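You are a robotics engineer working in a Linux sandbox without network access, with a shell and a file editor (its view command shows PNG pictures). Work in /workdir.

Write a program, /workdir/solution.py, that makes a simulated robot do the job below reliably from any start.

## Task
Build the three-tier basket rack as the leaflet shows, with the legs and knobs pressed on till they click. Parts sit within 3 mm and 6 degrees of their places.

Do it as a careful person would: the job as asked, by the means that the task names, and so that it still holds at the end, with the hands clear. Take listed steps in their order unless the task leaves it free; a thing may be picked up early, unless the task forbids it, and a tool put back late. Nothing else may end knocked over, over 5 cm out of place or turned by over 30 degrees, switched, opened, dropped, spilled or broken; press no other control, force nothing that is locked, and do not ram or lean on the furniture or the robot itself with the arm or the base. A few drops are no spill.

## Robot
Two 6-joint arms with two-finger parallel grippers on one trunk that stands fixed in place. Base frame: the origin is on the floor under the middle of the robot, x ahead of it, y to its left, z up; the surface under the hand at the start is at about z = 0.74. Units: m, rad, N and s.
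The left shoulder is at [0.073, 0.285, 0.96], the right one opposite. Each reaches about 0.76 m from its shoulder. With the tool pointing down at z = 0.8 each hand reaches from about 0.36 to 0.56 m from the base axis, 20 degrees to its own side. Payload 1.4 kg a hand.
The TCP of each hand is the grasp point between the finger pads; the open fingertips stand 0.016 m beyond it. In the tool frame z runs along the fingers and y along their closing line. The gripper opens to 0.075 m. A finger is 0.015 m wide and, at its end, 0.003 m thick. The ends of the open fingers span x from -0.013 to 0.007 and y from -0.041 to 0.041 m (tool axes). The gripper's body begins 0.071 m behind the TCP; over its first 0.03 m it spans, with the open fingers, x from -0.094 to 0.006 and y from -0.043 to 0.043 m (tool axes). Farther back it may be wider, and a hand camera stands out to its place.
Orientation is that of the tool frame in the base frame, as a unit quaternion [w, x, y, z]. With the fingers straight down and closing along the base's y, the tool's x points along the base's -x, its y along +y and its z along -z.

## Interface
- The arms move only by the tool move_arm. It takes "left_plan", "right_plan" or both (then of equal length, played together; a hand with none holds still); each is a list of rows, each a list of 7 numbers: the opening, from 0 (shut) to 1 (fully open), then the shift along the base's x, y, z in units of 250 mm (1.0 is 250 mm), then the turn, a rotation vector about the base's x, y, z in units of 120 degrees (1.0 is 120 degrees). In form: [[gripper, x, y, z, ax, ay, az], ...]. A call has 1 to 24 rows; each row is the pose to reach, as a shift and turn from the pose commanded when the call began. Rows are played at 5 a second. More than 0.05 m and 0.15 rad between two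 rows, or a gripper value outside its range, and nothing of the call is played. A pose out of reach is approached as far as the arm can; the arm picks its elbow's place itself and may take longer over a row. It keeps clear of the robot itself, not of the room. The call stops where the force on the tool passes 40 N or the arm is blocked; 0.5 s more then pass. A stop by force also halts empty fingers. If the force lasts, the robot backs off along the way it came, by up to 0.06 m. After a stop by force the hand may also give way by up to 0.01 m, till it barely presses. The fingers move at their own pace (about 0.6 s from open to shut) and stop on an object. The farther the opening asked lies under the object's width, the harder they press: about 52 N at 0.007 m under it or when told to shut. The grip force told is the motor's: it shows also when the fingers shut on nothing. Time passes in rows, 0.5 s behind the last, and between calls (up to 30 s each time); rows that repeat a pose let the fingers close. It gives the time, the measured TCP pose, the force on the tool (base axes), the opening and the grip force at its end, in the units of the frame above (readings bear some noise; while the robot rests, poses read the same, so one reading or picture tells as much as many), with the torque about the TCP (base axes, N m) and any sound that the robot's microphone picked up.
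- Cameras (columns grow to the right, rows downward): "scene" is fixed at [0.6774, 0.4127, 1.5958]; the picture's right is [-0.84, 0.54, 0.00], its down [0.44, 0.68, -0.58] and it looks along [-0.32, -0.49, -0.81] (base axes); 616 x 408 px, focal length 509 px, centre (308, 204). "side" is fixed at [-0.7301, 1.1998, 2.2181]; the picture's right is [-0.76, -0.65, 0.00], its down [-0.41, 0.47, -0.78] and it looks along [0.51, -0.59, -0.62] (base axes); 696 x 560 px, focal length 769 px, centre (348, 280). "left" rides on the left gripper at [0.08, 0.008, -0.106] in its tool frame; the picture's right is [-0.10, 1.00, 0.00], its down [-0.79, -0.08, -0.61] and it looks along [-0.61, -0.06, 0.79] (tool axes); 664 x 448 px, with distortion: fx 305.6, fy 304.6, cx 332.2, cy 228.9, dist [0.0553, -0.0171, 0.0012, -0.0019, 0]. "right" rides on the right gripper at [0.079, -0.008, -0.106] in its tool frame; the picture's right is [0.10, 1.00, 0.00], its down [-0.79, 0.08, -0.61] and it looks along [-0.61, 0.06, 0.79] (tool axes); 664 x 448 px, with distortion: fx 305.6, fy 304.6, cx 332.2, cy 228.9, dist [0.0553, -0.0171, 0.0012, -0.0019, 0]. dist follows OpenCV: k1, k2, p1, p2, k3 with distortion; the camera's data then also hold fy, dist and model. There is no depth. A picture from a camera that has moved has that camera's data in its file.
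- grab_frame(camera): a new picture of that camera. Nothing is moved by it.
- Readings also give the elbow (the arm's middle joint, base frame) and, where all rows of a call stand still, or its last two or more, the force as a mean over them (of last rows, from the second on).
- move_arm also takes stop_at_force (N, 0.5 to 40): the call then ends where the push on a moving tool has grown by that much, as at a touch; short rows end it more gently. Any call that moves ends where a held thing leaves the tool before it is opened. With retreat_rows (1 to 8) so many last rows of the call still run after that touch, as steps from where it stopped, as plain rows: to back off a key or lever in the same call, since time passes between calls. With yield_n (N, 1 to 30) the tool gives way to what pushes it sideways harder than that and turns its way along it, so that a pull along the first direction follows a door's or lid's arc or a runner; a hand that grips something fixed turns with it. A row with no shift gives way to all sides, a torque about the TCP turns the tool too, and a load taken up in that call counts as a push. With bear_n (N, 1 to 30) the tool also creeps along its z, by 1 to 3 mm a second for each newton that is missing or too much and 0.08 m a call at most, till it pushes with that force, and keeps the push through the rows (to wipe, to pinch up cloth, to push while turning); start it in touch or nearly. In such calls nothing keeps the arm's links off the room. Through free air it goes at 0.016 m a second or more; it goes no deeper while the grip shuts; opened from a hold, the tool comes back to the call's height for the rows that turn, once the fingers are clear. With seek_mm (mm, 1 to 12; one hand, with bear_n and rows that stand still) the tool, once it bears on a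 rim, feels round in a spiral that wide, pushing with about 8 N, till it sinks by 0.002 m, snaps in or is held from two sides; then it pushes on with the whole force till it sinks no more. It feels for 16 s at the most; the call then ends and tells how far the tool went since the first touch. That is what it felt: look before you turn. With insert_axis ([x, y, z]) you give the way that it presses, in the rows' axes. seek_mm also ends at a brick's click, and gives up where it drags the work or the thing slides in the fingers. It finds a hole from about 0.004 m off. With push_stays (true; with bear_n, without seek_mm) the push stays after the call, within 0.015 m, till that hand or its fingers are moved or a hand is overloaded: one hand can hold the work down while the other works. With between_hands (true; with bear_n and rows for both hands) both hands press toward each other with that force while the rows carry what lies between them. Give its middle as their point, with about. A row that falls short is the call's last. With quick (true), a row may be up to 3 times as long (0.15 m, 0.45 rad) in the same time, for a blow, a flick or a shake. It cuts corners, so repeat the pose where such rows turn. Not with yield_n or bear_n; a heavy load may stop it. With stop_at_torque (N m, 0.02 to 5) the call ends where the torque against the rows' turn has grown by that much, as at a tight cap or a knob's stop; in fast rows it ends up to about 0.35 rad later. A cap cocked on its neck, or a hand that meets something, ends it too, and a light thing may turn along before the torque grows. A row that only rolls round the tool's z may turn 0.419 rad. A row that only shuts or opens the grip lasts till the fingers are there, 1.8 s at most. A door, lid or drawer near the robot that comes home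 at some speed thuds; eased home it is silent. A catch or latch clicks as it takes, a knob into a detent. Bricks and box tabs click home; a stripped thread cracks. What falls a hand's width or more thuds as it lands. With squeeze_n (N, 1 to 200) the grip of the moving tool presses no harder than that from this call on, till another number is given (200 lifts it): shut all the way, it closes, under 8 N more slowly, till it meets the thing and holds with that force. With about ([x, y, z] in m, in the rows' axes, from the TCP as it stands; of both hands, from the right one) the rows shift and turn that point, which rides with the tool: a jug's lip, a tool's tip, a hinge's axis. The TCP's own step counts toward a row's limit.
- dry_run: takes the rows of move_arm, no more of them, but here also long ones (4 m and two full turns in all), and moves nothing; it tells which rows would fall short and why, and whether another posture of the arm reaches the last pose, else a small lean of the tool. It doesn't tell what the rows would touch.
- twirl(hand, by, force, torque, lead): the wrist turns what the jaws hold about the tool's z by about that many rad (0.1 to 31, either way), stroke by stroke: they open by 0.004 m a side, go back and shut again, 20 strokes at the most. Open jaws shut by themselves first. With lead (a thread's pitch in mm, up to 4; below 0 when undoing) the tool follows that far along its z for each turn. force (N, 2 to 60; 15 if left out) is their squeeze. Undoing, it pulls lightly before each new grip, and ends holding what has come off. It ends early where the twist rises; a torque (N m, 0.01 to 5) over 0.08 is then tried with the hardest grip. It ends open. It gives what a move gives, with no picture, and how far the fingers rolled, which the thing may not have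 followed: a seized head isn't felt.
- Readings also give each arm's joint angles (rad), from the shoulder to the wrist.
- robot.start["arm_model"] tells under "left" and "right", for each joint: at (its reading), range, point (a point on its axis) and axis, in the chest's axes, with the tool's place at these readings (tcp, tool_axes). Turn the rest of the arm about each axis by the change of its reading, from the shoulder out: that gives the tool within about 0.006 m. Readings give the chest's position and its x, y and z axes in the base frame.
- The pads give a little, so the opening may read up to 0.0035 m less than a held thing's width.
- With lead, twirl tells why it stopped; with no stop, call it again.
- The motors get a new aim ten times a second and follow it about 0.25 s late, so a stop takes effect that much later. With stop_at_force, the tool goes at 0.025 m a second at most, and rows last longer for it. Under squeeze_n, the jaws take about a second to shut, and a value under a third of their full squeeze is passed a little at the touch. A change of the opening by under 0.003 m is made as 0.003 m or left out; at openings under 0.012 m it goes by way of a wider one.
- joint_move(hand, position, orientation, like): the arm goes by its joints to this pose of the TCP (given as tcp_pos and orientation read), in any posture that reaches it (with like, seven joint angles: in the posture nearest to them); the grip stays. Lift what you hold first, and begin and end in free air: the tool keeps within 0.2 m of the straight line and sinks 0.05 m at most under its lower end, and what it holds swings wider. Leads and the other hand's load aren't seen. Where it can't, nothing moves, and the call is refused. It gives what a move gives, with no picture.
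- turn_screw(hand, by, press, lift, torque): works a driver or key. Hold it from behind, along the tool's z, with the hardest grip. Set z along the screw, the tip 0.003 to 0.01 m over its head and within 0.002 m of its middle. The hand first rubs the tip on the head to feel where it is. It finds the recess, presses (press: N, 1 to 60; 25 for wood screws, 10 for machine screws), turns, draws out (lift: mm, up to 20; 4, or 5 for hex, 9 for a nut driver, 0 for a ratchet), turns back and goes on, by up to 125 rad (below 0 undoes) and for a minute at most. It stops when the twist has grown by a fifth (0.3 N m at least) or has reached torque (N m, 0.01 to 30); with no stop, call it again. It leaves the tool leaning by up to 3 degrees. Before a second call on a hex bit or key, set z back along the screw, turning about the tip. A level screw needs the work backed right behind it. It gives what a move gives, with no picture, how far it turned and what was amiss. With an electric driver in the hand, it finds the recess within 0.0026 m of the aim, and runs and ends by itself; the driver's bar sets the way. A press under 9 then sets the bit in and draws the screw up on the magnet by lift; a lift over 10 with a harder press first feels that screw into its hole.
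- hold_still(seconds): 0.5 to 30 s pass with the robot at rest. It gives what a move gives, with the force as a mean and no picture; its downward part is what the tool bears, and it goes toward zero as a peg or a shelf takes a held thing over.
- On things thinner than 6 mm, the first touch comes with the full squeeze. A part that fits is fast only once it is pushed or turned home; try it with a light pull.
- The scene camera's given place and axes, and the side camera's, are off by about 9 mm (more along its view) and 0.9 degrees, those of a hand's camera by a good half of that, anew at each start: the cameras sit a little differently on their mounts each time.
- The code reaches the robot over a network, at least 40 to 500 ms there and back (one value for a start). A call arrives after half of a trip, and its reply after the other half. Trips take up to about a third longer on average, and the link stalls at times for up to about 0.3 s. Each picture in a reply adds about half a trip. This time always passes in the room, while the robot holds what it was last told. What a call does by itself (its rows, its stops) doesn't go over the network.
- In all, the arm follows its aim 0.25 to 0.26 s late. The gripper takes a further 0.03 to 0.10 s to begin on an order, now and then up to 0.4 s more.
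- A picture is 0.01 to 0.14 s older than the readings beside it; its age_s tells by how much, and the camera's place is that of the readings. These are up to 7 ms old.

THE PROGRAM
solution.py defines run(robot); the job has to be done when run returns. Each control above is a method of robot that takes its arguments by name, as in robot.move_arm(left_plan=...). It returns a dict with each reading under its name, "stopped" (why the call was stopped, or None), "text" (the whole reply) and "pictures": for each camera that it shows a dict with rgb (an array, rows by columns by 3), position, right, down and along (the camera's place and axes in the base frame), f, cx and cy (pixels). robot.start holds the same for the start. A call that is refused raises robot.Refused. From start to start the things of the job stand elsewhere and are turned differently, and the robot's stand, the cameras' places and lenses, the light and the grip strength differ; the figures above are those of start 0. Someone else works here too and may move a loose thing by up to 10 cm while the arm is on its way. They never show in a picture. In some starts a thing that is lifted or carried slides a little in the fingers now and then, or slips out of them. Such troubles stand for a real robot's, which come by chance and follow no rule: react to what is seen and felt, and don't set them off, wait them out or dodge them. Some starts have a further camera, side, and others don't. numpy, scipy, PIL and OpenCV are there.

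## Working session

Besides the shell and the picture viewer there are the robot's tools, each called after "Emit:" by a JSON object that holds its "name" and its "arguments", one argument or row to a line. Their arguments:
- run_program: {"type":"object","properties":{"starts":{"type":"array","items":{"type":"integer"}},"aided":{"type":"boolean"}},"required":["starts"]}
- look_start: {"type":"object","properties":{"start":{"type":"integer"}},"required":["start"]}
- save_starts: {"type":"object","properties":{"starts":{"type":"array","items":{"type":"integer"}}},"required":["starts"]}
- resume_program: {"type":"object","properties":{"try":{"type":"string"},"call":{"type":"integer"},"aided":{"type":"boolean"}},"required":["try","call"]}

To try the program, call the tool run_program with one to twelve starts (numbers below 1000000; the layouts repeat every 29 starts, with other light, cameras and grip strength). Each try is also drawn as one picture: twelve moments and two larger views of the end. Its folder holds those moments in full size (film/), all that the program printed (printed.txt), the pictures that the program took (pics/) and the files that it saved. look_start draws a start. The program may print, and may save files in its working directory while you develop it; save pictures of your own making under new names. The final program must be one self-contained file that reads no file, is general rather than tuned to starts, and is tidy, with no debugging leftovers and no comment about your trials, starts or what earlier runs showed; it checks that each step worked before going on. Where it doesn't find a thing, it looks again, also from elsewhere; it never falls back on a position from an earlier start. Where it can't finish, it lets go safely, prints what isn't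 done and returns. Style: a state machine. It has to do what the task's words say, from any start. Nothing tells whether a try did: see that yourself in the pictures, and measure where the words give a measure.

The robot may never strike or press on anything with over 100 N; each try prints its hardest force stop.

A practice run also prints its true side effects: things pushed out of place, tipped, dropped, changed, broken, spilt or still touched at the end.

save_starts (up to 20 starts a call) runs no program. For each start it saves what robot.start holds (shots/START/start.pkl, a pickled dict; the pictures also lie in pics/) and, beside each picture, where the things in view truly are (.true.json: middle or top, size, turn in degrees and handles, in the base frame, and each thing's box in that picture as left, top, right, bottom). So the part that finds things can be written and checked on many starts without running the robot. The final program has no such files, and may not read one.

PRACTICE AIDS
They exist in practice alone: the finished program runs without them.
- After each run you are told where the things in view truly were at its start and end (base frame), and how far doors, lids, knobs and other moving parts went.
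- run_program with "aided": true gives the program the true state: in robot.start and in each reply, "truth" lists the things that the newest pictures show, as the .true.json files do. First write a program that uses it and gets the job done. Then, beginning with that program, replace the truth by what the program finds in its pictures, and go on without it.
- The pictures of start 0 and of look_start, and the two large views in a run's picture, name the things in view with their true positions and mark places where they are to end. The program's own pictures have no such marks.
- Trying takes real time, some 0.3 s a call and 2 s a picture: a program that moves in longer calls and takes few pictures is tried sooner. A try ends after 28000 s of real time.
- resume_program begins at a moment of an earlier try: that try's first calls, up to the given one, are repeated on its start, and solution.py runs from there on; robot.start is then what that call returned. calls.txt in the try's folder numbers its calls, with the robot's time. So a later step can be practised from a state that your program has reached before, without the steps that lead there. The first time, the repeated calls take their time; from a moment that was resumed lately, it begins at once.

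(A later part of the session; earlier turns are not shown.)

```bash
cd /workdir && cat src/i_plan.py src/j_rig.py
```

```text
# ---------------------------------------------------------------- planning

STANDOFF = 0.045
CAMERA = np.array([0.08, 0, -0.106])
RANDOM = np.random.default_rng(1)


class Stance:
    """An arm with a grasp on a part: the part's pose, the arm's angles, how much this is disliked, and the part or
    seat that it is at."""

    def __init__(self, arm, grasp, place, q, cost):
        self.arm, self.grasp, self.place, self.q, self.cost = arm, grasp, place, q, cost
        self.tool = place @ grasp.tool
        self.at = None


class Plan:
    """How a part gets to a goal: taken up, perhaps given to the other hand and received there, and put in place."""

    def __init__(self, take, put, give=None, receive=None):
        self.take, self.put, self.give, self.receive = take, put, give, receive
        self.cost = take.cost + put.cost + (1.5 + give.cost + receive.cost if give else 0)


def backed(tools, distance):
    return tools @ pose(-distance * EZ)


def raised(tools, height):
    return pose(height * EZ) @ tools


def strain(q, slack):
    """How much a posture is disliked."""
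    return 0.04 / np.maximum(slack, 0.02) + 0.15 * q[..., 4] ** 2 + 0.04 * q[..., 5] ** 2


class Planner:
    def __init__(self, world):
        self.world = world
        self.pairs = {}

    def stances(self, arm, grasps, places, rise, skip, mating=False):
        """For each grasp that the arm can take on a part, and raise it with, the best stance. The places are poses of
        the part that look alike."""
        tools = places[None] @ np.array([grasp.tool for grasp in grasps])[:, None]
        which, spin = np.nonzero(tools[..., 2, 2] < -0.45)
        tools = tools[which, spin]
        q, slack = arm.solve(tools)
        ok = slack > 0.1
        which, spin, tools, q, slack = (a[ok] for a in (which, spin, tools, q, slack))
        up, up_slack = arm.solve(raised(tools, rise))
        back, back_slack = arm.solve(backed(tools, STANDOFF))
        slack = np.minimum(slack, np.minimum(up_slack, back_slack) + 0.06)
        cost = strain(q, slack) + 1.5 * (1 + tools[:, 2, 2]) + np.array([grasp.cost for grasp in grasps])[which]
        if mating:
            sight = unit(tools[:, :3, 3] + tools[:, :3, :3] @ CAMERA - tools[:, :3, 3] + 0.04 * EZ)
            cost += np.maximum(sight[:, 2] - 0.8, 0) * 8
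        order = [k for k in np.argsort(cost) if slack[k] > 0.1]
        counts, chosen = {}, []
        for k in order:
            counts[which[k]] = counts.get(which[k], 0) + 1
            if counts[which[k]] in (1, 2, 4, 7, 11):
                chosen.append(k)
        best = {}
        if chosen:
            chosen = np.array(chosen)
            openings = np.array([grasps[j].opening for j in which[chosen]])
            parked = arm.other.balls(arm.other.parking, OPEN)
            room = np.full(len(chosen), FAR)
            for angles, spare in ((q, 0), ((2 * q + back) / 3, 1 * MM), (back, 6 * MM), (up, 1 * MM)):
                ok = room > 1.5 * MM
                if ok.any():
                    balls = arm.balls(angles[chosen[ok]], openings[ok])
                    room[ok] = np.minimum(room[ok], self.world.room(*balls, skip, parked) - spare)
            for k, clear in zip(chosen, room):
                total = cost[k] + 1.2 * MM / max(clear, MM)
                if clear > 1.5 * MM and total < (best[which[k]].cost if which[k] in best else np.inf):
                    best[which[k]] = Stance(arm, grasps[which[k]], places[spin[k]], q[k], total)
        return sorted(best.values(), key=lambda stance: stance.cost)

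    def connect(self, kind, takes, puts, skip, passing=True):
        """The best plan from any of the takes to any of the puts."""
        direct = [Plan(take, put) for take in takes for put in puts if take.grasp is put.grasp and take.arm is put.arm]
        best = min(direct, key=lambda plan: plan.cost, default=None)
        for arm in self.world.arms if passing else ():
            gives = [take for take in takes if take.arm is arm][:45]
            receives = [put for put in puts if put.arm is not arm][:30]
            if gives and receives:
                best = self.hand_over(kind, gives, receives, skip, best)
        return best

    def meetings(self, kind, first, second):
        """The poses, in the first hand's axes, at which a second hand can take a part from it, and how tight they are."""
        if (first, second) not in self.pairs:
            tools = inv(first.tool) @ kind.spins[::3 if kind.fold > 2 else 1] @ second.tool
            room = np.full(len(tools), FAR)
            for giver_back, opening, taker_back in ((0, first.opening, 0), (0, first.width, 0.015), (0.015, first.opening, 0)):
                ok = room > 3 * MM
                if ok.any():
                    giver = gripper_balls(pose(-giver_back * EZ), opening)
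                    taker = gripper_balls(backed(tools[ok], taker_back), second.opening)
                    gaps = ball_room(taker.reshape(-1, 3), giver, HAND[:, 3]).reshape(ok.sum(), -1) - HAND[:, 3]
                    room[ok] = np.minimum(room[ok], gaps.min(1))
            self.pairs[first, second] = [(tool, 4 * MM / clear) for tool, clear in zip(tools, room) if clear > 3 * MM]
        return self.pairs[first, second]

    def offers(self, arm, skip):
        """Tool poses at which an arm may hold something out to the other one, with their angles and costs."""
        n = 2500
        points = RANDOM.uniform([0.27, -0.2, 0.83], [0.46, 0.2, 1.08], (n, 3))
        azimuth = np.arctan2(points[:, 1] - arm.foot[1], points[:, 0] - arm.foot[0])
        tilt, swing, roll = RANDOM.uniform([-10, -50, -105], [85, 50, 105], (n, 3)).T * DEG
        tools = poses(points, turns(azimuth, 2) @ turns(math.pi - tilt, 1) @ turns(swing, 0) @ turns(roll, 2))
        q, slack = arm.solve(tools)
        slack = np.minimum(slack, arm.solve(backed(tools, STANDOFF))[1] + 0.06)
        cost = strain(q, slack) + 4 * (points[:, 2] - 0.83) + 8 * np.maximum(0.33 - points[:, 0], 0)
        for body in self.world.standing():
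            if body.kind is BASKET and body not in skip:
                local = np.abs(apply(inv(body.world()), points))
                cost += 0.7 * ((local[:, 0] < 0.125) & (local[:, 1] < 0.095))
        best = [k for k in np.argsort(cost) if slack[k] > 0.15][:1200]
        ok = self.world.room(*arm.balls(q[best], 0.04), skip) > 0.025
        return tools[best][ok], q[best][ok], cost[best][ok]

    def hand_over(self, kind, takes, puts, skip, best):
        """A plan by way of the other hand, if there is one that beats the best so far."""
        giver, taker = takes[0].arm, puts[0].arm
        pairs = sorted(((take, put) for take in takes for put in puts), key=lambda pair: pair[0].cost + pair[1].cost)
        offers, budget = None, 500
        for take, put in pairs:
            base = take.cost + put.cost + 1.5
            if budget < 0 or (best and base + 1.2 > best.cost):
                break
            for relative, tightness in self.meetings(kind, take.grasp, put.grasp):
                tools, qs, costs = offers = offers or self.offers(giver, skip)
                budget -= 4 if best else 1
                likely = np.flatnonzero(tools[:, 2, :3] @ relative[:3, 2] < 0.1)
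                q, slack = taker.solve(tools[likely] @ relative)
                back, back_slack = taker.solve(backed(tools[likely] @ relative, STANDOFF))
                slack = np.minimum(slack, back_slack + 0.06)
                extra = strain(q, slack) + tightness
                total = np.where(slack > 0.15, base + costs[likely] + extra, np.inf)
                for k in np.argsort(total)[:3]:
                    if total[k] >= (best.cost if best else np.inf):
                        break
                    place = tools[likely[k]] @ inv(take.grasp.tool)
                    holding = giver.balls(qs[likely[k]], take.grasp.width, apply(inv(take.grasp.tool), kind.skin))
                    coming = taker.balls(np.array([q[k], back[k]]), put.grasp.opening)
                    bare = giver.balls(qs[likely[k]], take.grasp.width)
                    if (self.world.room(*holding, skip) > 0.025 and self.world.room(*coming, skip).min() > 0.02
                            and self.world.room(*coming, skip, bare).min() > 3 * MM):
                        received = tools[likely[k]] @ relative @ inv(put.grasp.tool)
                        best = Plan(take, put, Stance(giver, take.grasp, place, qs[likely[k]], costs[likely[k]]),
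                                    Stance(taker, put.grasp, received, q[k], extra[k]))
                        break
        return best

    def lifted(self, arm, q, height):
        """Angles that hold the tool higher, and nearer to the arm's foot if they must."""
        tool = arm.tool(q)
        inward = unit((arm.foot - tool[:3, 3]) * [1, 1, 0])
        for pull in (0, 0.25, 0.5, 1):
            angles, slack = arm.solve(pose(height * (EZ + pull * inward)) @ tool)
            if slack > 0.04:
                return angles
        return q - [0, 2 * height, 0, 0, 0, 0]

    def route(self, arm, goal, opening, skip=(), margin=0.02):
        """Angles that lead the arm and its load to the goal with room to spare, or None."""
        start, load = arm.q, arm.load()
        other = arm.other.balls(arm.other.q, arm.other.opening, arm.other.load())
        ends = self.world.room(*arm.balls(np.array([start, goal]), opening, load), skip, other) - 1.5 * MM

        def clear(corners):
            path = spaced(corners, 0.03)
            centres, radii = arm.balls(path, opening, load)
            gone, left = (np.linalg.norm(centres[:, :8] - centres[k, :8], axis=2).max(1) for k in (0, -1))
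            needed = np.minimum(margin, np.minimum(ends[0] + 0.15 * gone, ends[1] + 0.15 * left))
            return (self.world.room(centres, radii, skip, other) >= needed).all()

        def exits(q):
            return ([[]] + [[self.lifted(arm, q, height)] for height in (0.04, 0.08, 0.14, 0.22)]
                    + [[self.lifted(arm, q, 0.03), self.lifted(arm, q, height)] for height in (0.1, 0.2)]
                    + [[angles] for angles, slack in zip(*arm.solve(np.array([backed(arm.tool(q), d) for d in (0.05, 0.1)])))
                       if slack > 0.04])

        outs = [[start] + way for way in exits(start) if not way or clear([start] + way)]
        ins = [way[::-1] + [goal] for way in exits(goal) if not way or clear(way[::-1] + [goal])]
        options = sorted((a + b for a in outs for b in ins), key=length_of)
        for corners in options[:30]:
            if clear(corners):
                return corners
        low, high = np.minimum(start, goal) - [0.5, 0.7, 0.3, 0.6, 0.4, 0.4], np.maximum(start, goal) + 0.4
        vias = RANDOM.uniform(np.maximum(low, arm.limits[:, 0] + 0.1), np.minimum(high, arm.limits[:, 1] - 0.1), (400, 6))
        vias = vias[(np.abs(vias[:, 4]) < 1.2) & (vias[:, 2] > 0.4)]
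        vias = vias[self.world.room(*arm.balls(vias, opening, load), skip, other) > 0.03]
        for via in sorted(vias, key=lambda via: length_of([start, via, goal]))[:40]:
            first = next((way for way in outs[::2] if clear(way + [via])), None)
            second = first and next((way for way in ins[::2] if clear([via] + way)), None)
            if second:
                return first + [via] + second
        return self.route(arm, goal, opening, skip, 0.008) if margin > 0.01 else None


LEVERS = np.array([1.0, 1.0, 0.8, 0.55, 0.45, 0.35])


def length_of(corners):
    return np.linalg.norm(np.diff(corners, axis=0) * LEVERS, axis=1).sum()


def spaced(corners, step):
    """Angles along a path of corners, at most a step apart."""
    path = [np.asarray(corners[0])]
    for a, b in zip(corners, corners[1:]):
        n = int(length_of([a, b]) / step) + 1
        path += [a + (b - a) * (k + 1) / n for k in range(n)]


# ---------------------------------------------------------------- talking to the robot

SHAKE = np.array([9, 25, -22, 24, 16, 14]) * 1e-3


class Trouble(Exception):
    """A step didn't go as planned."""


class Dropped(Trouble):
    """The hand has lost what it held."""


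class Rig:
    """The two arms and the cameras. The joints are springs with friction, so the motors are told to aim beyond where
    a joint should go, and are shaken to rest where it must be exact."""

    def __init__(self, robot):
        self.robot = robot
        self.arms = [Arm(side, robot.start) for side in ("left", "right")]
        self.cameras = {}
        self.tables = {}
        self.clicks = 0
        for arm, other in zip(self.arms, self.arms[::-1]):
            arm.other = other
            picture = robot.start["pictures"][arm.side]
            view = View(picture, inv(arm.reading) @ camera_pose(picture), arm.node)
            Fit([view], {view: [4.5 * MM] * 3 + [0.006] * 3}, arm.fingers(), reach=30)
            arm.mount = view.place

    def play(self, arm, aims, opening=None):
        """Have the motors aim at these angles, one after the other."""
        arm.opening = arm.opening if opening is None else opening
        rows = [arm.aim]
        for aim in aims:
            step = gap(arm.commanded(aim), arm.commanded(rows[-1]))
            n = int(max(np.linalg.norm(step[:3]) / 0.048, np.linalg.norm(step[3:]) / 0.145)) + 1
            rows += list(np.linspace(rows[-1], aim, n + 1)[1:])
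        rows = rows[1:]
        while rows:
            start = arm.commanded(arm.aim)
            steps = [gap(tool, start) for tool in arm.commanded(np.array(rows[:24]))]
            count = next((k for k, step in enumerate(steps) if np.linalg.norm(step[3:]) > 2.0), len(steps))
            plan = [[arm.opening / OPEN] + list(step[:3] / 0.25) + list(step[3:] / (120 * DEG)) for step in steps[:count]]
            reply = self.robot.move_arm(**{arm.side + "_plan": [[float(x) for x in row] for row in plan]})
            arm.aim, rows = rows[count - 1], rows[count:]
            self.hear(reply)
            if reply["stopped"]:
                arm.aim = arm.q - arm.sag
                raise Trouble(f"the {arm.side} arm was stopped: {reply['stopped']}")

    def hear(self, reply):
        for arm in self.arms:
            arm.read(reply)
            arm.update()
        self.clicks += reply["text"].lower().count("click")

    @staticmethod
    def paced(arm, corners):
        """Angles along a path of corners, as far apart as the rows may be, with a soft start and end."""
        path = [corners[0]]
        for a, b in zip(corners, corners[1:]):
            tools = arm.commanded(np.linspace(a, b, 7))
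            steps = np.array([gap(*pair) for pair in zip(tools, tools[1:])])
            rows = 6 * max(np.linalg.norm(steps[:, :3], axis=1).max() / 0.04, np.linalg.norm(steps[:, 3:], axis=1).max() / 0.13)
            path += list(np.linspace(a, b, int(rows) + 2)[1:])
        if length_of(path[-2:]) > 0.035:
            path.insert(-1, 0.3 * path[-2] + 0.7 * path[-1])
        if length_of(path[:2]) > 0.035 and arm.held:
            path.insert(1, 0.7 * path[0] + 0.3 * path[1])

    def move(self, arm, corners, opening=None, shake=0.0):
        """Draw the joints along a path against their friction; with shake, end by shaking them to rest."""
        path = self.paced(arm, [arm.q] + list(corners))
        aims, lead = [], np.zeros(6)
        for q, step in zip(path[1:], np.diff(path, axis=0)):
            way = np.clip(step / 0.003, -1, 1)
            lead = way + (1 - np.abs(way)) * lead
            aims.append(q + lead * FRICTION)
        aims += [path[-1] + SHAKE * size * (-1) ** k for k, size in enumerate(np.arange(shake, 0.01, -0.125))]
        self.play(arm, np.array(aims + [path[-1]] * (shake > 0)) - arm.sag, opening)
        if shake >= 1:
            log("  sag", (arm.q - arm.aim) * 1e3, "miss", arm.jacobian(arm.q)[:3] @ (arm.q - path[-1]) * 1e3)

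    def grip(self, arm, opening):
        self.play(arm, [arm.aim] * 2, opening)

    def picture(self, camera):
        return self.robot.grab_frame(camera=camera)["pictures"][camera]

    def toned(self, view, camera):
        colour = view.table_colour()
        if colour is not None:
            self.tables[camera] = colour.astype(np.float32)
        view.table = self.tables.get(camera, view.table)
        return view

    def look(self, arm):
        """A picture from a hand's camera, with the robot left out."""
        view = View(self.picture(arm.side), arm.mount, arm.node)
        view.cover(arm.gripper() + arm.other.gripper(), 2)
        centres, radii = arm.other.balls(arm.other.q, arm.other.width)
        view.cover_balls(centres[radii > 0.014], radii[radii > 0.014])
        return self.toned(view, arm.side)

    def overlook(self, camera):
        """A picture from a fixed camera, with the arms left out."""
        picture = self.picture(camera)
        view = View(picture, self.cameras.setdefault(camera, camera_pose(picture)))
        for arm in self.arms:
            centres, radii = arm.balls(arm.q, arm.width)
            view.cover_balls(centres, radii + 0.015)
        return self.toned(view, camera)


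class Mover:
    """Moves an arm through free air, with the other one out of its way."""

    def __init__(self, rig, planner):
        self.rig, self.planner = rig, planner

    def reach(self, arm, q, opening=None, skip=(), shake=0.0):
        """Go to these angles by any free way, and say whether there was one."""
        if not arm.other.held and q is not arm.parking:
            self.park(arm.other)
        corners = self.planner.route(arm, q, arm.width if opening is None else max(opening, arm.width), skip)
        if corners:
            self.rig.move(arm, corners[1:], opening, shake)
        return bool(corners)

    def travel(self, arm, q, opening=None, skip=(), shake=0.0):
        if not self.reach(arm, q, opening, skip, shake):
            raise Trouble(f"the {arm.side} arm finds no free way")

    def park(self, arm):
        if length_of([arm.q, arm.parking]) > 0.08:
            self.travel(arm, arm.parking)

    def glide(self, arm, *tools, shake=0.0, step=10 * MM):
        """Take the tool in straight lines through poses nearby."""
        path = []
        for start, end in zip((arm.node.place,) + tools, tools):
            way = gap(end, start)
            count = int(np.linalg.norm(way * [1, 1, 1, 0.1, 0.1, 0.1]) / step) + 1
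            path += [arm.angles(nudge(start, way * (k + 1) / count)) for k in range(count)]
        self.rig.move(arm, path, shake=shake)
```

```bash
cd /workdir && cat src/k_scout.py src/l_hands.py
```

```text
# ---------------------------------------------------------------- looking for the parts

SURE = 0.2


class Scout:
    """Keeps the world's list of parts true to the pictures."""

    def __init__(self, rig, world, mover):
        self.rig, self.world, self.mover = rig, world, mover
        self.spots = CELLS[3:-6:2, 4:-4:2, 0].reshape(-1, 3)
        self.unseen = np.where(self.spots[:, 1] < 0.42, 1.0, 0.2)

    def of(self, kind, colour):
        """The parts of a kind, the surest first."""
        return sorted((part for part in self.world.bodies() if part.kind is kind and part.colour == colour),
                      key=lambda part: -part.trust())

    def missing(self):
        return [(kind, colour) for kind, colour, count in KIT
                if sum(part.trust() >= SURE for part in self.of(kind, colour)) < count]

    def observe(self, view, known_only=False):
        """Follow, drop and add loose parts by what a picture shows."""
        doubts = []
        for part in [part for part in self.world.parts if part.parent is None and not part.built]:
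            seen = self.follow(view, part)
            if seen.shown > 0.5 and seen.score < 0.8:
                doubts.append((part, seen))
        lacking = [] if known_only else self.missing()
        for kind, colour, count in KIT:
            doubted = [(part, seen) for part, seen in doubts if part.kind is kind and part.colour == colour]
            if not doubted and ((kind, colour) not in lacking or kind is DIVIDER and (HOLDER, "wood") in lacking):
                continue
            known = [body for part in self.world.parts if all(part is not d for d, _ in doubted)
                     for body in [part] + part.contents]
            for new in find(view, kind, colour, known, self.floors()):
                old = next((d for d in doubted if np.linalg.norm(d[0].middle() - new.middle()) < 0.03), None)
                if old:
                    doubted.remove(old)
                    if new.score > old[1].score + 0.03:
                        old[0].place = new.place
                    old[0].credit(new.score)
                elif self.plausible(new):
                    new.credit(new.score)
                    self.world.parts.append(new)
            for part, seen in doubted:
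                if seen.score < 0.45:
                    self.world.remove(part)
            for extra in self.of(kind, colour)[count + (count > 1):]:
                self.world.remove(extra)
        self.world.carve(view)

    def follow(self, view, part):
        """Fit a known part to a picture, and keep the fit if it is good and from about as near as the last."""
        others = self.world.bodies()
        before = part.place
        if Evidence(view, part, others).shown < 0.12:
            return Evidence(view, part, others)
        seen = settle_on(view, part, [body for body in others if body not in part.contents], 7, loose(0.004, 0.08))
        distance = np.linalg.norm(part.middle() - view.world()[:3, 3]) / max(seen.shown, 0.1) ** 0.5
        moved = np.linalg.norm(part.place[:3, 3] - before[:3, 3]) > 0.01 * (1 + distance)
        if seen.score > 0.6 and (distance < 1.3 * part.distance or moved and seen.score > 0.8):
            part.place, part.distance = part.kind.level(part.place, before), distance
        else:
            part.place = before
        if seen.shown > 0.5 and seen.score >= 0.8:
            part.credit(seen.score)
        return seen

    def floors(self):
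        return (TABLE,)

    def plausible(self, part):
        """Whether a new part lies on the bench and clear of the others."""
        skin = apply(part.place, part.kind.skin)
        return skin[:, 0].min() > BENCH_LOW[0] - 0.01 and all(
            body.shape.distance(apply(inv(body.world()), skin)).min() > -2.5 * MM for body in self.world.standing())

    def viewpoint(self, arm, points, weights, count=300, heights=(0.88, 1.02)):
        """Angles from which a hand's camera sees much of these points, nearby and from above."""
        centre = points[RANDOM.choice(len(points), count, p=weights / weights.sum())]
        azimuth = np.arctan2(centre[:, 1] - arm.foot[1], centre[:, 0] - arm.foot[0])
        tilt, swing, roll = RANDOM.uniform([-15, -35, -90], [45, 35, 90], (count, 3)).T * DEG
        axes = turns(azimuth, 2) @ turns(math.pi - tilt, 1) @ turns(swing, 0) @ turns(roll, 2)
        sight = axes @ unit(np.array([-0.3, 0, 1]))
        drop = RANDOM.uniform(*heights, count) + 0.1 - centre[:, 2]
        eyes = centre + sight * (drop / np.minimum(sight[:, 2], -0.3))[:, None] + RANDOM.normal(0, 0.02, (count, 3))
        tools = poses(eyes - axes @ CAMERA, axes)
        q, slack = arm.solve(tools)
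        ok = (slack > 0.1) & (sight[:, 2] < -0.6)
        if ok.any():
            ok[ok] = self.world.room(*arm.balls(q[ok], OPEN), other=arm.other.balls(arm.other.parking, OPEN)) > 0.03
        gains = []
        for camera in tools[ok] @ arm.mount:
            seen = apply(inv(camera), points)
            x, y = (seen[:, :2] / np.maximum(seen[:, 2:], 1e-3)).T
            shown = (np.abs(x) < 0.95) & (y > -0.66) & (y < 0.12)
            gains.append((weights * shown / np.maximum(np.linalg.norm(seen, axis=1), 0.3) ** 2).sum())
        return [q[ok][k] for k in np.argsort(gains)[::-1][:4]]

    def visit(self, arm, viewpoints):
        """A picture from the first of these viewpoints that the arm can get to, fixed in the base frame."""
        for q in viewpoints:
            if self.mover.reach(arm, q, OPEN, shake=0.75):
                view = self.rig.look(arm)
                view.attach(None)
                return view
        return None

    def note(self, view):
        """Mark the spots of the bench that a picture showed well."""
        pixels, ok = view.shown(apply(inv(view.world()), self.spots))
        eye = view.world()[:3, 3]
        ok &= np.linalg.norm(self.spots - eye, axis=1) < 0.5
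        for body in self.world.standing():
            into = inv(body.world())
            ok[ok] = np.isinf(body.shape.hit(apply(into, eye), (self.spots[ok] - eye) @ into[:3, :3].T))
        self.unseen[ok] *= 0.1

    def survey(self):
        """Look at the baskets from both hands to learn the arms' faults, and find the parts in these pictures."""
        self.world.carve(self.rig.overlook("scene"))
        for arm in self.rig.arms[::-1]:
            self.mover.park(arm)
        fixed = [self.rig.overlook(camera) for camera in ("scene", "side") if camera in self.rig.robot.start["pictures"]]
        wide = loose(0.02, 0.2, 0.012, 0.05)
        for view in fixed:
            self.world.carve(view)
        rough = [part for kind, colour, _ in KIT[:3] for part in find(fixed[0], kind, colour, [], rests=kind.rests[:1], free=wide)[:1]]
        corners = np.array([apply(part.place, corner) for part in rough for corner in POSTS]).reshape(-1, 3)
        shots, sightings, unknown = [], [], np.where(self.world.clean(self.spots), 0.4, 1.5)
        for arm in self.rig.arms:
            count, weights = 0, np.where(np.linalg.norm(corners - arm.foot, axis=1) < 0.78, 25.0, 0.1)
            for _ in range(8):
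                near = np.linalg.norm(self.spots - arm.foot, axis=1) < 0.7
                view = self.visit(arm, self.viewpoint(arm, np.vstack([self.spots, corners]),
                                                      np.append(self.unseen * near * unknown + 1e-3, weights), 120))
                if view:
                    shots.append((arm, arm.q, view))
                    self.note(view)
                    weights[view.shown(apply(inv(view.place), corners))[1]] *= 0.7
                    found = self.sightings(arm, view, wide)
                    sightings += found
                    count += bool(found)
                if count == 4:
                    break
        if not sightings:
            raise Trouble("no basket can be seen")
        for colour, place in calibrate(self.rig.arms, sightings).items():
            self.world.parts.append(Part(BASKET, colour, place))
            self.world.parts[-1].credit(1.0)
        self.world.unknown[:], self.world.cleanness[:] = True, 0
        for camera, view in zip(list(self.rig.cameras), fixed):
            Fit([view], {view: [0.012] * 3 + [0.02] * 3}, self.world.parts, reach=20)
            self.rig.cameras[camera] = view.place
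        for arm, q, view in shots:
            view.place = arm.tool(q) @ arm.mount
            self.observe(view)
        for view in fixed:
            self.world.carve(view)
        for arm in self.rig.arms:
            arm.update()

    @staticmethod
    def sightings(arm, view, free):
        found = []
        for kind, colour, _ in KIT[:3]:
            for part in find(view, kind, colour, [], rests=kind.rests[:1], free=free, least=0.76)[:1]:
                fit = Fit([view], {part: 2 * free}, [part], reach=3)
                turn = np.kron(np.eye(2), arm.node.place[:3, :3].T)
                found.append((arm, arm.q, colour, inv(arm.node.place) @ part.place, turn @ fit.spread(part) @ turn.T))
        return found

    def focus(self, arm, part):
        """Find a part anew from close by."""
        whole = part.parent if isinstance(part.parent, Part) else part
        whole.distance = 1.0
        view = self.rig.look(arm)
        self.observe(view)
        if whole not in self.world.parts:
            raise Trouble(f"the {whole.kind.name} isn't where it was")
        seen = Evidence(view, part, self.world.bodies())
        log("focus", part.kind.name, f"shown {seen.shown:.2f} score {seen.score:.2f}")
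        if seen.score < 0.6:
            self.doubt(whole)
            raise Trouble(f"the {part.kind.name} can't be made out")

    def doubt(self, part):
        """Have the next search look for a part again, first where it was."""
        part.credits = 0.0
        self.unseen += 30 * np.exp(-(np.linalg.norm((self.spots - part.middle())[:, :2], axis=1) / 0.1) ** 2)

    def search(self):
        """Take one more picture of where the bench has been seen least."""
        unknown = np.where(self.world.clean(self.spots), 0.2, 1)
        wants = [self.unseen * unknown * (np.linalg.norm(self.spots - arm.foot, axis=1) < 0.76) for arm in self.rig.arms]
        arm, weights = max(zip(self.rig.arms, wants), key=lambda pair: pair[1].sum() * RANDOM.uniform(0.5, 1))
        view = self.visit(arm, self.viewpoint(arm, self.spots, weights + 1e-9))
        if view:
            self.observe(view)
            self.note(view)
        self.unseen *= 0.9
        self.unseen += 0.002


# ---------------------------------------------------------------- the rack

PITCH = 101.2 * MM
STUD = 12 * MM
HOVER = 8 * MM


class Seat(Node):
    """Where a part is to go. Over the last `depth` of its way down it slides on to what is there."""

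    def __init__(self, kind, colour, place, parent=None, depth=0.0):
        super().__init__(place, parent)
        self.kind, self.colour, self.depth = kind, colour, depth
        self.ghost = Part(kind, colour, np.eye(4), self)
        self.part = None
        self.rise = max(depth + HOVER, 0.02)


def leaflet():
    """The leaflet's steps, each a list of seats. The first seat is the rack's site on the bench."""
    steps, basket = [], None
    for colour, post in (("green", (LEG, "white")), ("yellow", (LEG, "white")), ("red", (KNOB, "black"))):
        basket = Seat(BASKET, colour, pose(PITCH * EZ), basket, STUD if basket else 0.0)
        steps += [[basket], [Seat(DIVIDER, "white", flat_pose(0, 0, 5.9 * MM, 90 * DEG), basket, 36 * MM)],
                  [Seat(*post, pose(point), basket, STUD) for point in POSTS]]
    return steps + [[Seat(CUP, "blue", flat_pose(end * 113 * MM, 0, 0, end * 90 * DEG), basket, 16 * MM) for end in (-1, 1)]]


# ---------------------------------------------------------------- what the hands do

ARM_PLAY = np.array([1.5 * MM] * 3 + [0.3 * DEG] * 3)
PINCH_PLAY = np.array([3 * MM, 0.4 * MM, 3 * MM, 0.7 * DEG, 4 * DEG, 0.7 * DEG])
SLIDES = np.array([(x * MM, 0, z * MM, 0, turn * DEG, 0) for x in np.arange(-9, 9.1, 0.75) for z in np.arange(-9, 9.1, 1.5)
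                   for turn in range(-12, 13, 2)])


def lift_of(part):
    return 0.03 if isinstance(part.parent, Part) else 0.02


class Hands:
    def __init__(self, rig, world, planner, mover, scout):
        self.rig, self.world, self.planner, self.mover, self.scout = rig, world, planner, mover, scout

    def take(self, stance):
        """Look at a part from close by, grip it and lift it."""
        arm, grasp, part = stance.arm, stance.grasp, stance.at
        arm.trim = np.eye(4)
        for _ in range(3):
            before = stance.tool
            self.mover.travel(arm, arm.angles(backed(before, STANDOFF)), grasp.opening, shake=0.75)
            self.scout.focus(arm, part)
            place = part.kind.nearest_spin(part.world(), stance.place)
            stances = self.planner.stances(arm, [grasp], place[None], lift_of(part), [part])
            if not stances:
                raise Trouble(f"there is no room to grip the {part.kind.name} that way")
            stance = stances[0]
            log("restance", gap(stance.tool, before) * S6)
            if np.linalg.norm(gap(stance.tool, before) * [1, 1, 1, 0.05, 0.05, 0.05]) < 8 * MM:
                break
        self.mover.glide(arm, backed(stance.tool, 0.025), stance.tool, shake=0.625)
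        log("at grasp", gap(arm.node.place, stance.tool) * S6)
        lift = lift_of(part)
        self.close(arm, part, grasp, stance.place)
        self.mover.glide(arm, raised(arm.node.place, lift))

    def close(self, arm, part, grasp, place):
        """Shut the fingers on a part that is at this pose."""
        self.rig.grip(arm, 0.0)
        log("closed", arm.width * 1e3, grasp.width * 1e3)
        if not -4.5 * MM < arm.width - grasp.width < 2 * MM:
            self.rig.grip(arm, grasp.opening)
            self.mover.glide(arm, backed(arm.node.place, STANDOFF))
            raise Trouble(f"the fingers didn't get the {part.kind.name}")
        self.world.remove(part)
        self.world.parts.append(part)
        off = gap(inv(arm.node.place) @ place @ grasp.tool, np.eye(4))
        arm.pinch.place = nudge(np.eye(4), off * [1, 0, 1, 0, 1, 0])
        part.place, part.parent = inv(grasp.tool), arm.pinch
        arm.held, arm.grasp = part, grasp

    def hand_over(self, give, receive):
        """One hand holds the part out, and the other takes it."""
        giver, taker, part = give.arm, receive.arm, give.arm.held
        self.mover.travel(giver, give.q, shake=0.75)
        self.sight(giver)
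        taker.trim = np.eye(4)
        place = part.kind.nearest_spin(part.world(), receive.place)
        self.mover.travel(taker, taker.angles(backed(place @ receive.grasp.tool, STANDOFF)), receive.grasp.opening, shake=0.75)
        view = self.rig.look(taker)
        before = taker.node.place
        fit = Fit([view], {taker.node: 1.5 * ARM_PLAY}, [part] + giver.fingers(), self.world.bodies(), reach=3)
        log("  pass fit", gap(taker.node.place, before) * S6, Evidence(view, part, self.world.bodies()).__dict__)
        show(view, [part] + giver.fingers())
        taker.trim = taker.node.place @ inv(taker.tool(taker.q))
        self.mover.glide(taker, backed(place @ receive.grasp.tool, 0.025), place @ receive.grasp.tool, shake=0.625)
        log("at grasp", gap(taker.node.place, place @ receive.grasp.tool) * S6)
        self.close(taker, part, receive.grasp, place)
        self.let_go(giver)
        self.mover.park(giver)

    def let_go(self, arm):
        """Open the fingers and draw them back."""
        arm.held = None
        self.rig.grip(arm, arm.grasp.opening)
        self.mover.glide(arm, backed(arm.node.place, STANDOFF))

    def sight(self, arm, seat=None):
        """Find in a picture how the part lies in the fingers, and where the hand is by the basket that has the seat."""
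        view = self.rig.look(arm)
        others, free, bodies = self.world.bodies(), {arm.pinch: PINCH_PLAY}, [arm.held]
        before = {n: n.place for n in [arm.pinch, arm.node] + (seat.chain() if seat else [])}  # DEV
        if arm.held.kind is BASKET:
            Fit([view], free, bodies, others, reach=30)
        else:
            view.scan(arm.held, arm.pinch, SLIDES, PINCH_PLAY)
        basket = seat and seat.parent
        if basket:
            rack = {arm.node: ARM_PLAY, basket: loose(0.5 * MM, 0.3 * DEG, 0.5 * MM, 0.3 * DEG),
                    basket.chain()[-1]: loose(3 * MM, 2 * DEG, 0.01 * MM, 0.01 * DEG)}
            Fit([view], rack, [basket.part], others, reach=12)
            free.update(rack)
            bodies += [part for part in self.world.parts if part.built and basket in part.chain()]
        fit = Fit([view], free, bodies, others, reach=3)
        for n in free:  # DEV
            log("  fit", type(n).__name__, gap(n.place, before[n]) * S6, np.sqrt(np.diag(fit.spread(n))) * S6)
        arm.trim = arm.node.place @ inv(arm.tool(arm.q))
        for body in bodies[:2]:
            seen = Evidence(view, body, others)
            log("  seen", body.kind.name, f"shown {seen.shown:.2f} score {seen.score:.2f} edges {seen.edges:.2f}")
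        show(view, bodies, others)

    def tool_for(self, arm, place, height=0.0):
        """The tool's pose that has the held part at a height over a pose that looks like this one."""
        place = arm.held.kind.nearest_spin(place, arm.held.world())
        return raised(place @ inv(arm.pinch.place @ arm.held.place), height)

    def hover(self, stance):
        arm = stance.arm
        tool = raised(stance.place @ inv(arm.pinch.place @ arm.held.place), stance.at.rise)
        self.mover.travel(arm, arm.angles(tool), shake=1.0)
        self.sight(arm, stance.at)

    def lay(self, stance):
        """Set the held part down on the bench."""
        arm, part, seat = stance.arm, stance.arm.held, stance.at
        self.hover(stance)
        self.mover.glide(arm, self.tool_for(arm, seat.world(), 4 * MM))
        self.mover.glide(arm, self.tool_for(arm, seat.world(), -1.5 * MM), shake=0.5, step=3 * MM)
        log("laid", gap(part.world(), part.kind.nearest_spin(seat.world(), part.world())) * S6)
        part.place, part.parent = part.kind.level(part.world(), part.kind.nearest_spin(seat.world(), part.world())), None
        self.let_go(arm)
        self.scout.focus(arm, part)

    def miss(self, arm, seat):
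        return gap(arm.held.world(), seat.kind.nearest_spin(seat.world(), arm.held.world()))

    def mate(self, stance):
        arm, part, seat = stance.arm, stance.arm.held, stance.at
        self.hover(stance)
        log("hover", self.miss(arm, seat) * S6)
        if part.kind is BASKET:
            arm.sag = arm.q - arm.aim
        for _ in range(2):
            self.mover.glide(arm, self.tool_for(arm, seat.world(), seat.depth + 3 * MM), shake=1.0)
            log("aligned", self.miss(arm, seat) * S6)
            if np.linalg.norm(self.miss(arm, seat)[:2]) < 0.7 * MM:
                break
            arm.sag = (arm.sag + arm.q - arm.aim) / 2
        self.sight(arm, seat)
        log("seen", self.miss(arm, seat) * S6)
        self.mover.glide(arm, self.tool_for(arm, seat.world(), seat.depth - 6 * MM), step=2 * MM)
        log("entered", self.miss(arm, seat) * S6, arm.force)
        self.mover.glide(arm, self.tool_for(arm, seat.world(), 0), step=4 * MM)
        log("down", self.miss(arm, seat) * S6, arm.force)
        q = arm.angles(self.tool_for(arm, seat.world()))
        clicks, last = self.rig.clicks, 0
        for force in (4,) if part.kind in (DIVIDER, CUP) else (4, 8) if part.kind is BASKET else (4, 8, 13, 18, 23, 28):
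            push = arm.jacobian(q, seat.world()[:3, 3])[2] * -1 / STIFFNESS
            self.rig.play(arm, [q - arm.sag + push * f + SHAKE * s for f, s in zip([(last + force) / 2] + [force] * 5, (0.7, -0.7, 0.7, -0.5, 0.3, 0))])
            last = force
            log("pushed", force, self.miss(arm, seat) * S6, arm.force)
            if self.rig.clicks > clicks or self.miss(arm, seat)[2] > seat.depth - 3 * MM:
                break
        self.rig.play(arm, [arm.q - arm.sag + push * force * k for k in (0.6, 0.3, 0.1, 0)])
        log("eased", self.miss(arm, seat) * S6, arm.force)
        self.sight(arm, seat)
        log("seen", self.miss(arm, seat) * S6)
        if self.miss(arm, seat)[2] > 3 * MM:
            raise SystemExit
        part.attach(seat)
        arm.sag = SAG
        self.let_go(arm)
        view = self.rig.look(arm)
        show(view, [p for p in self.world.parts if p.built or p is part], self.world.bodies())
```

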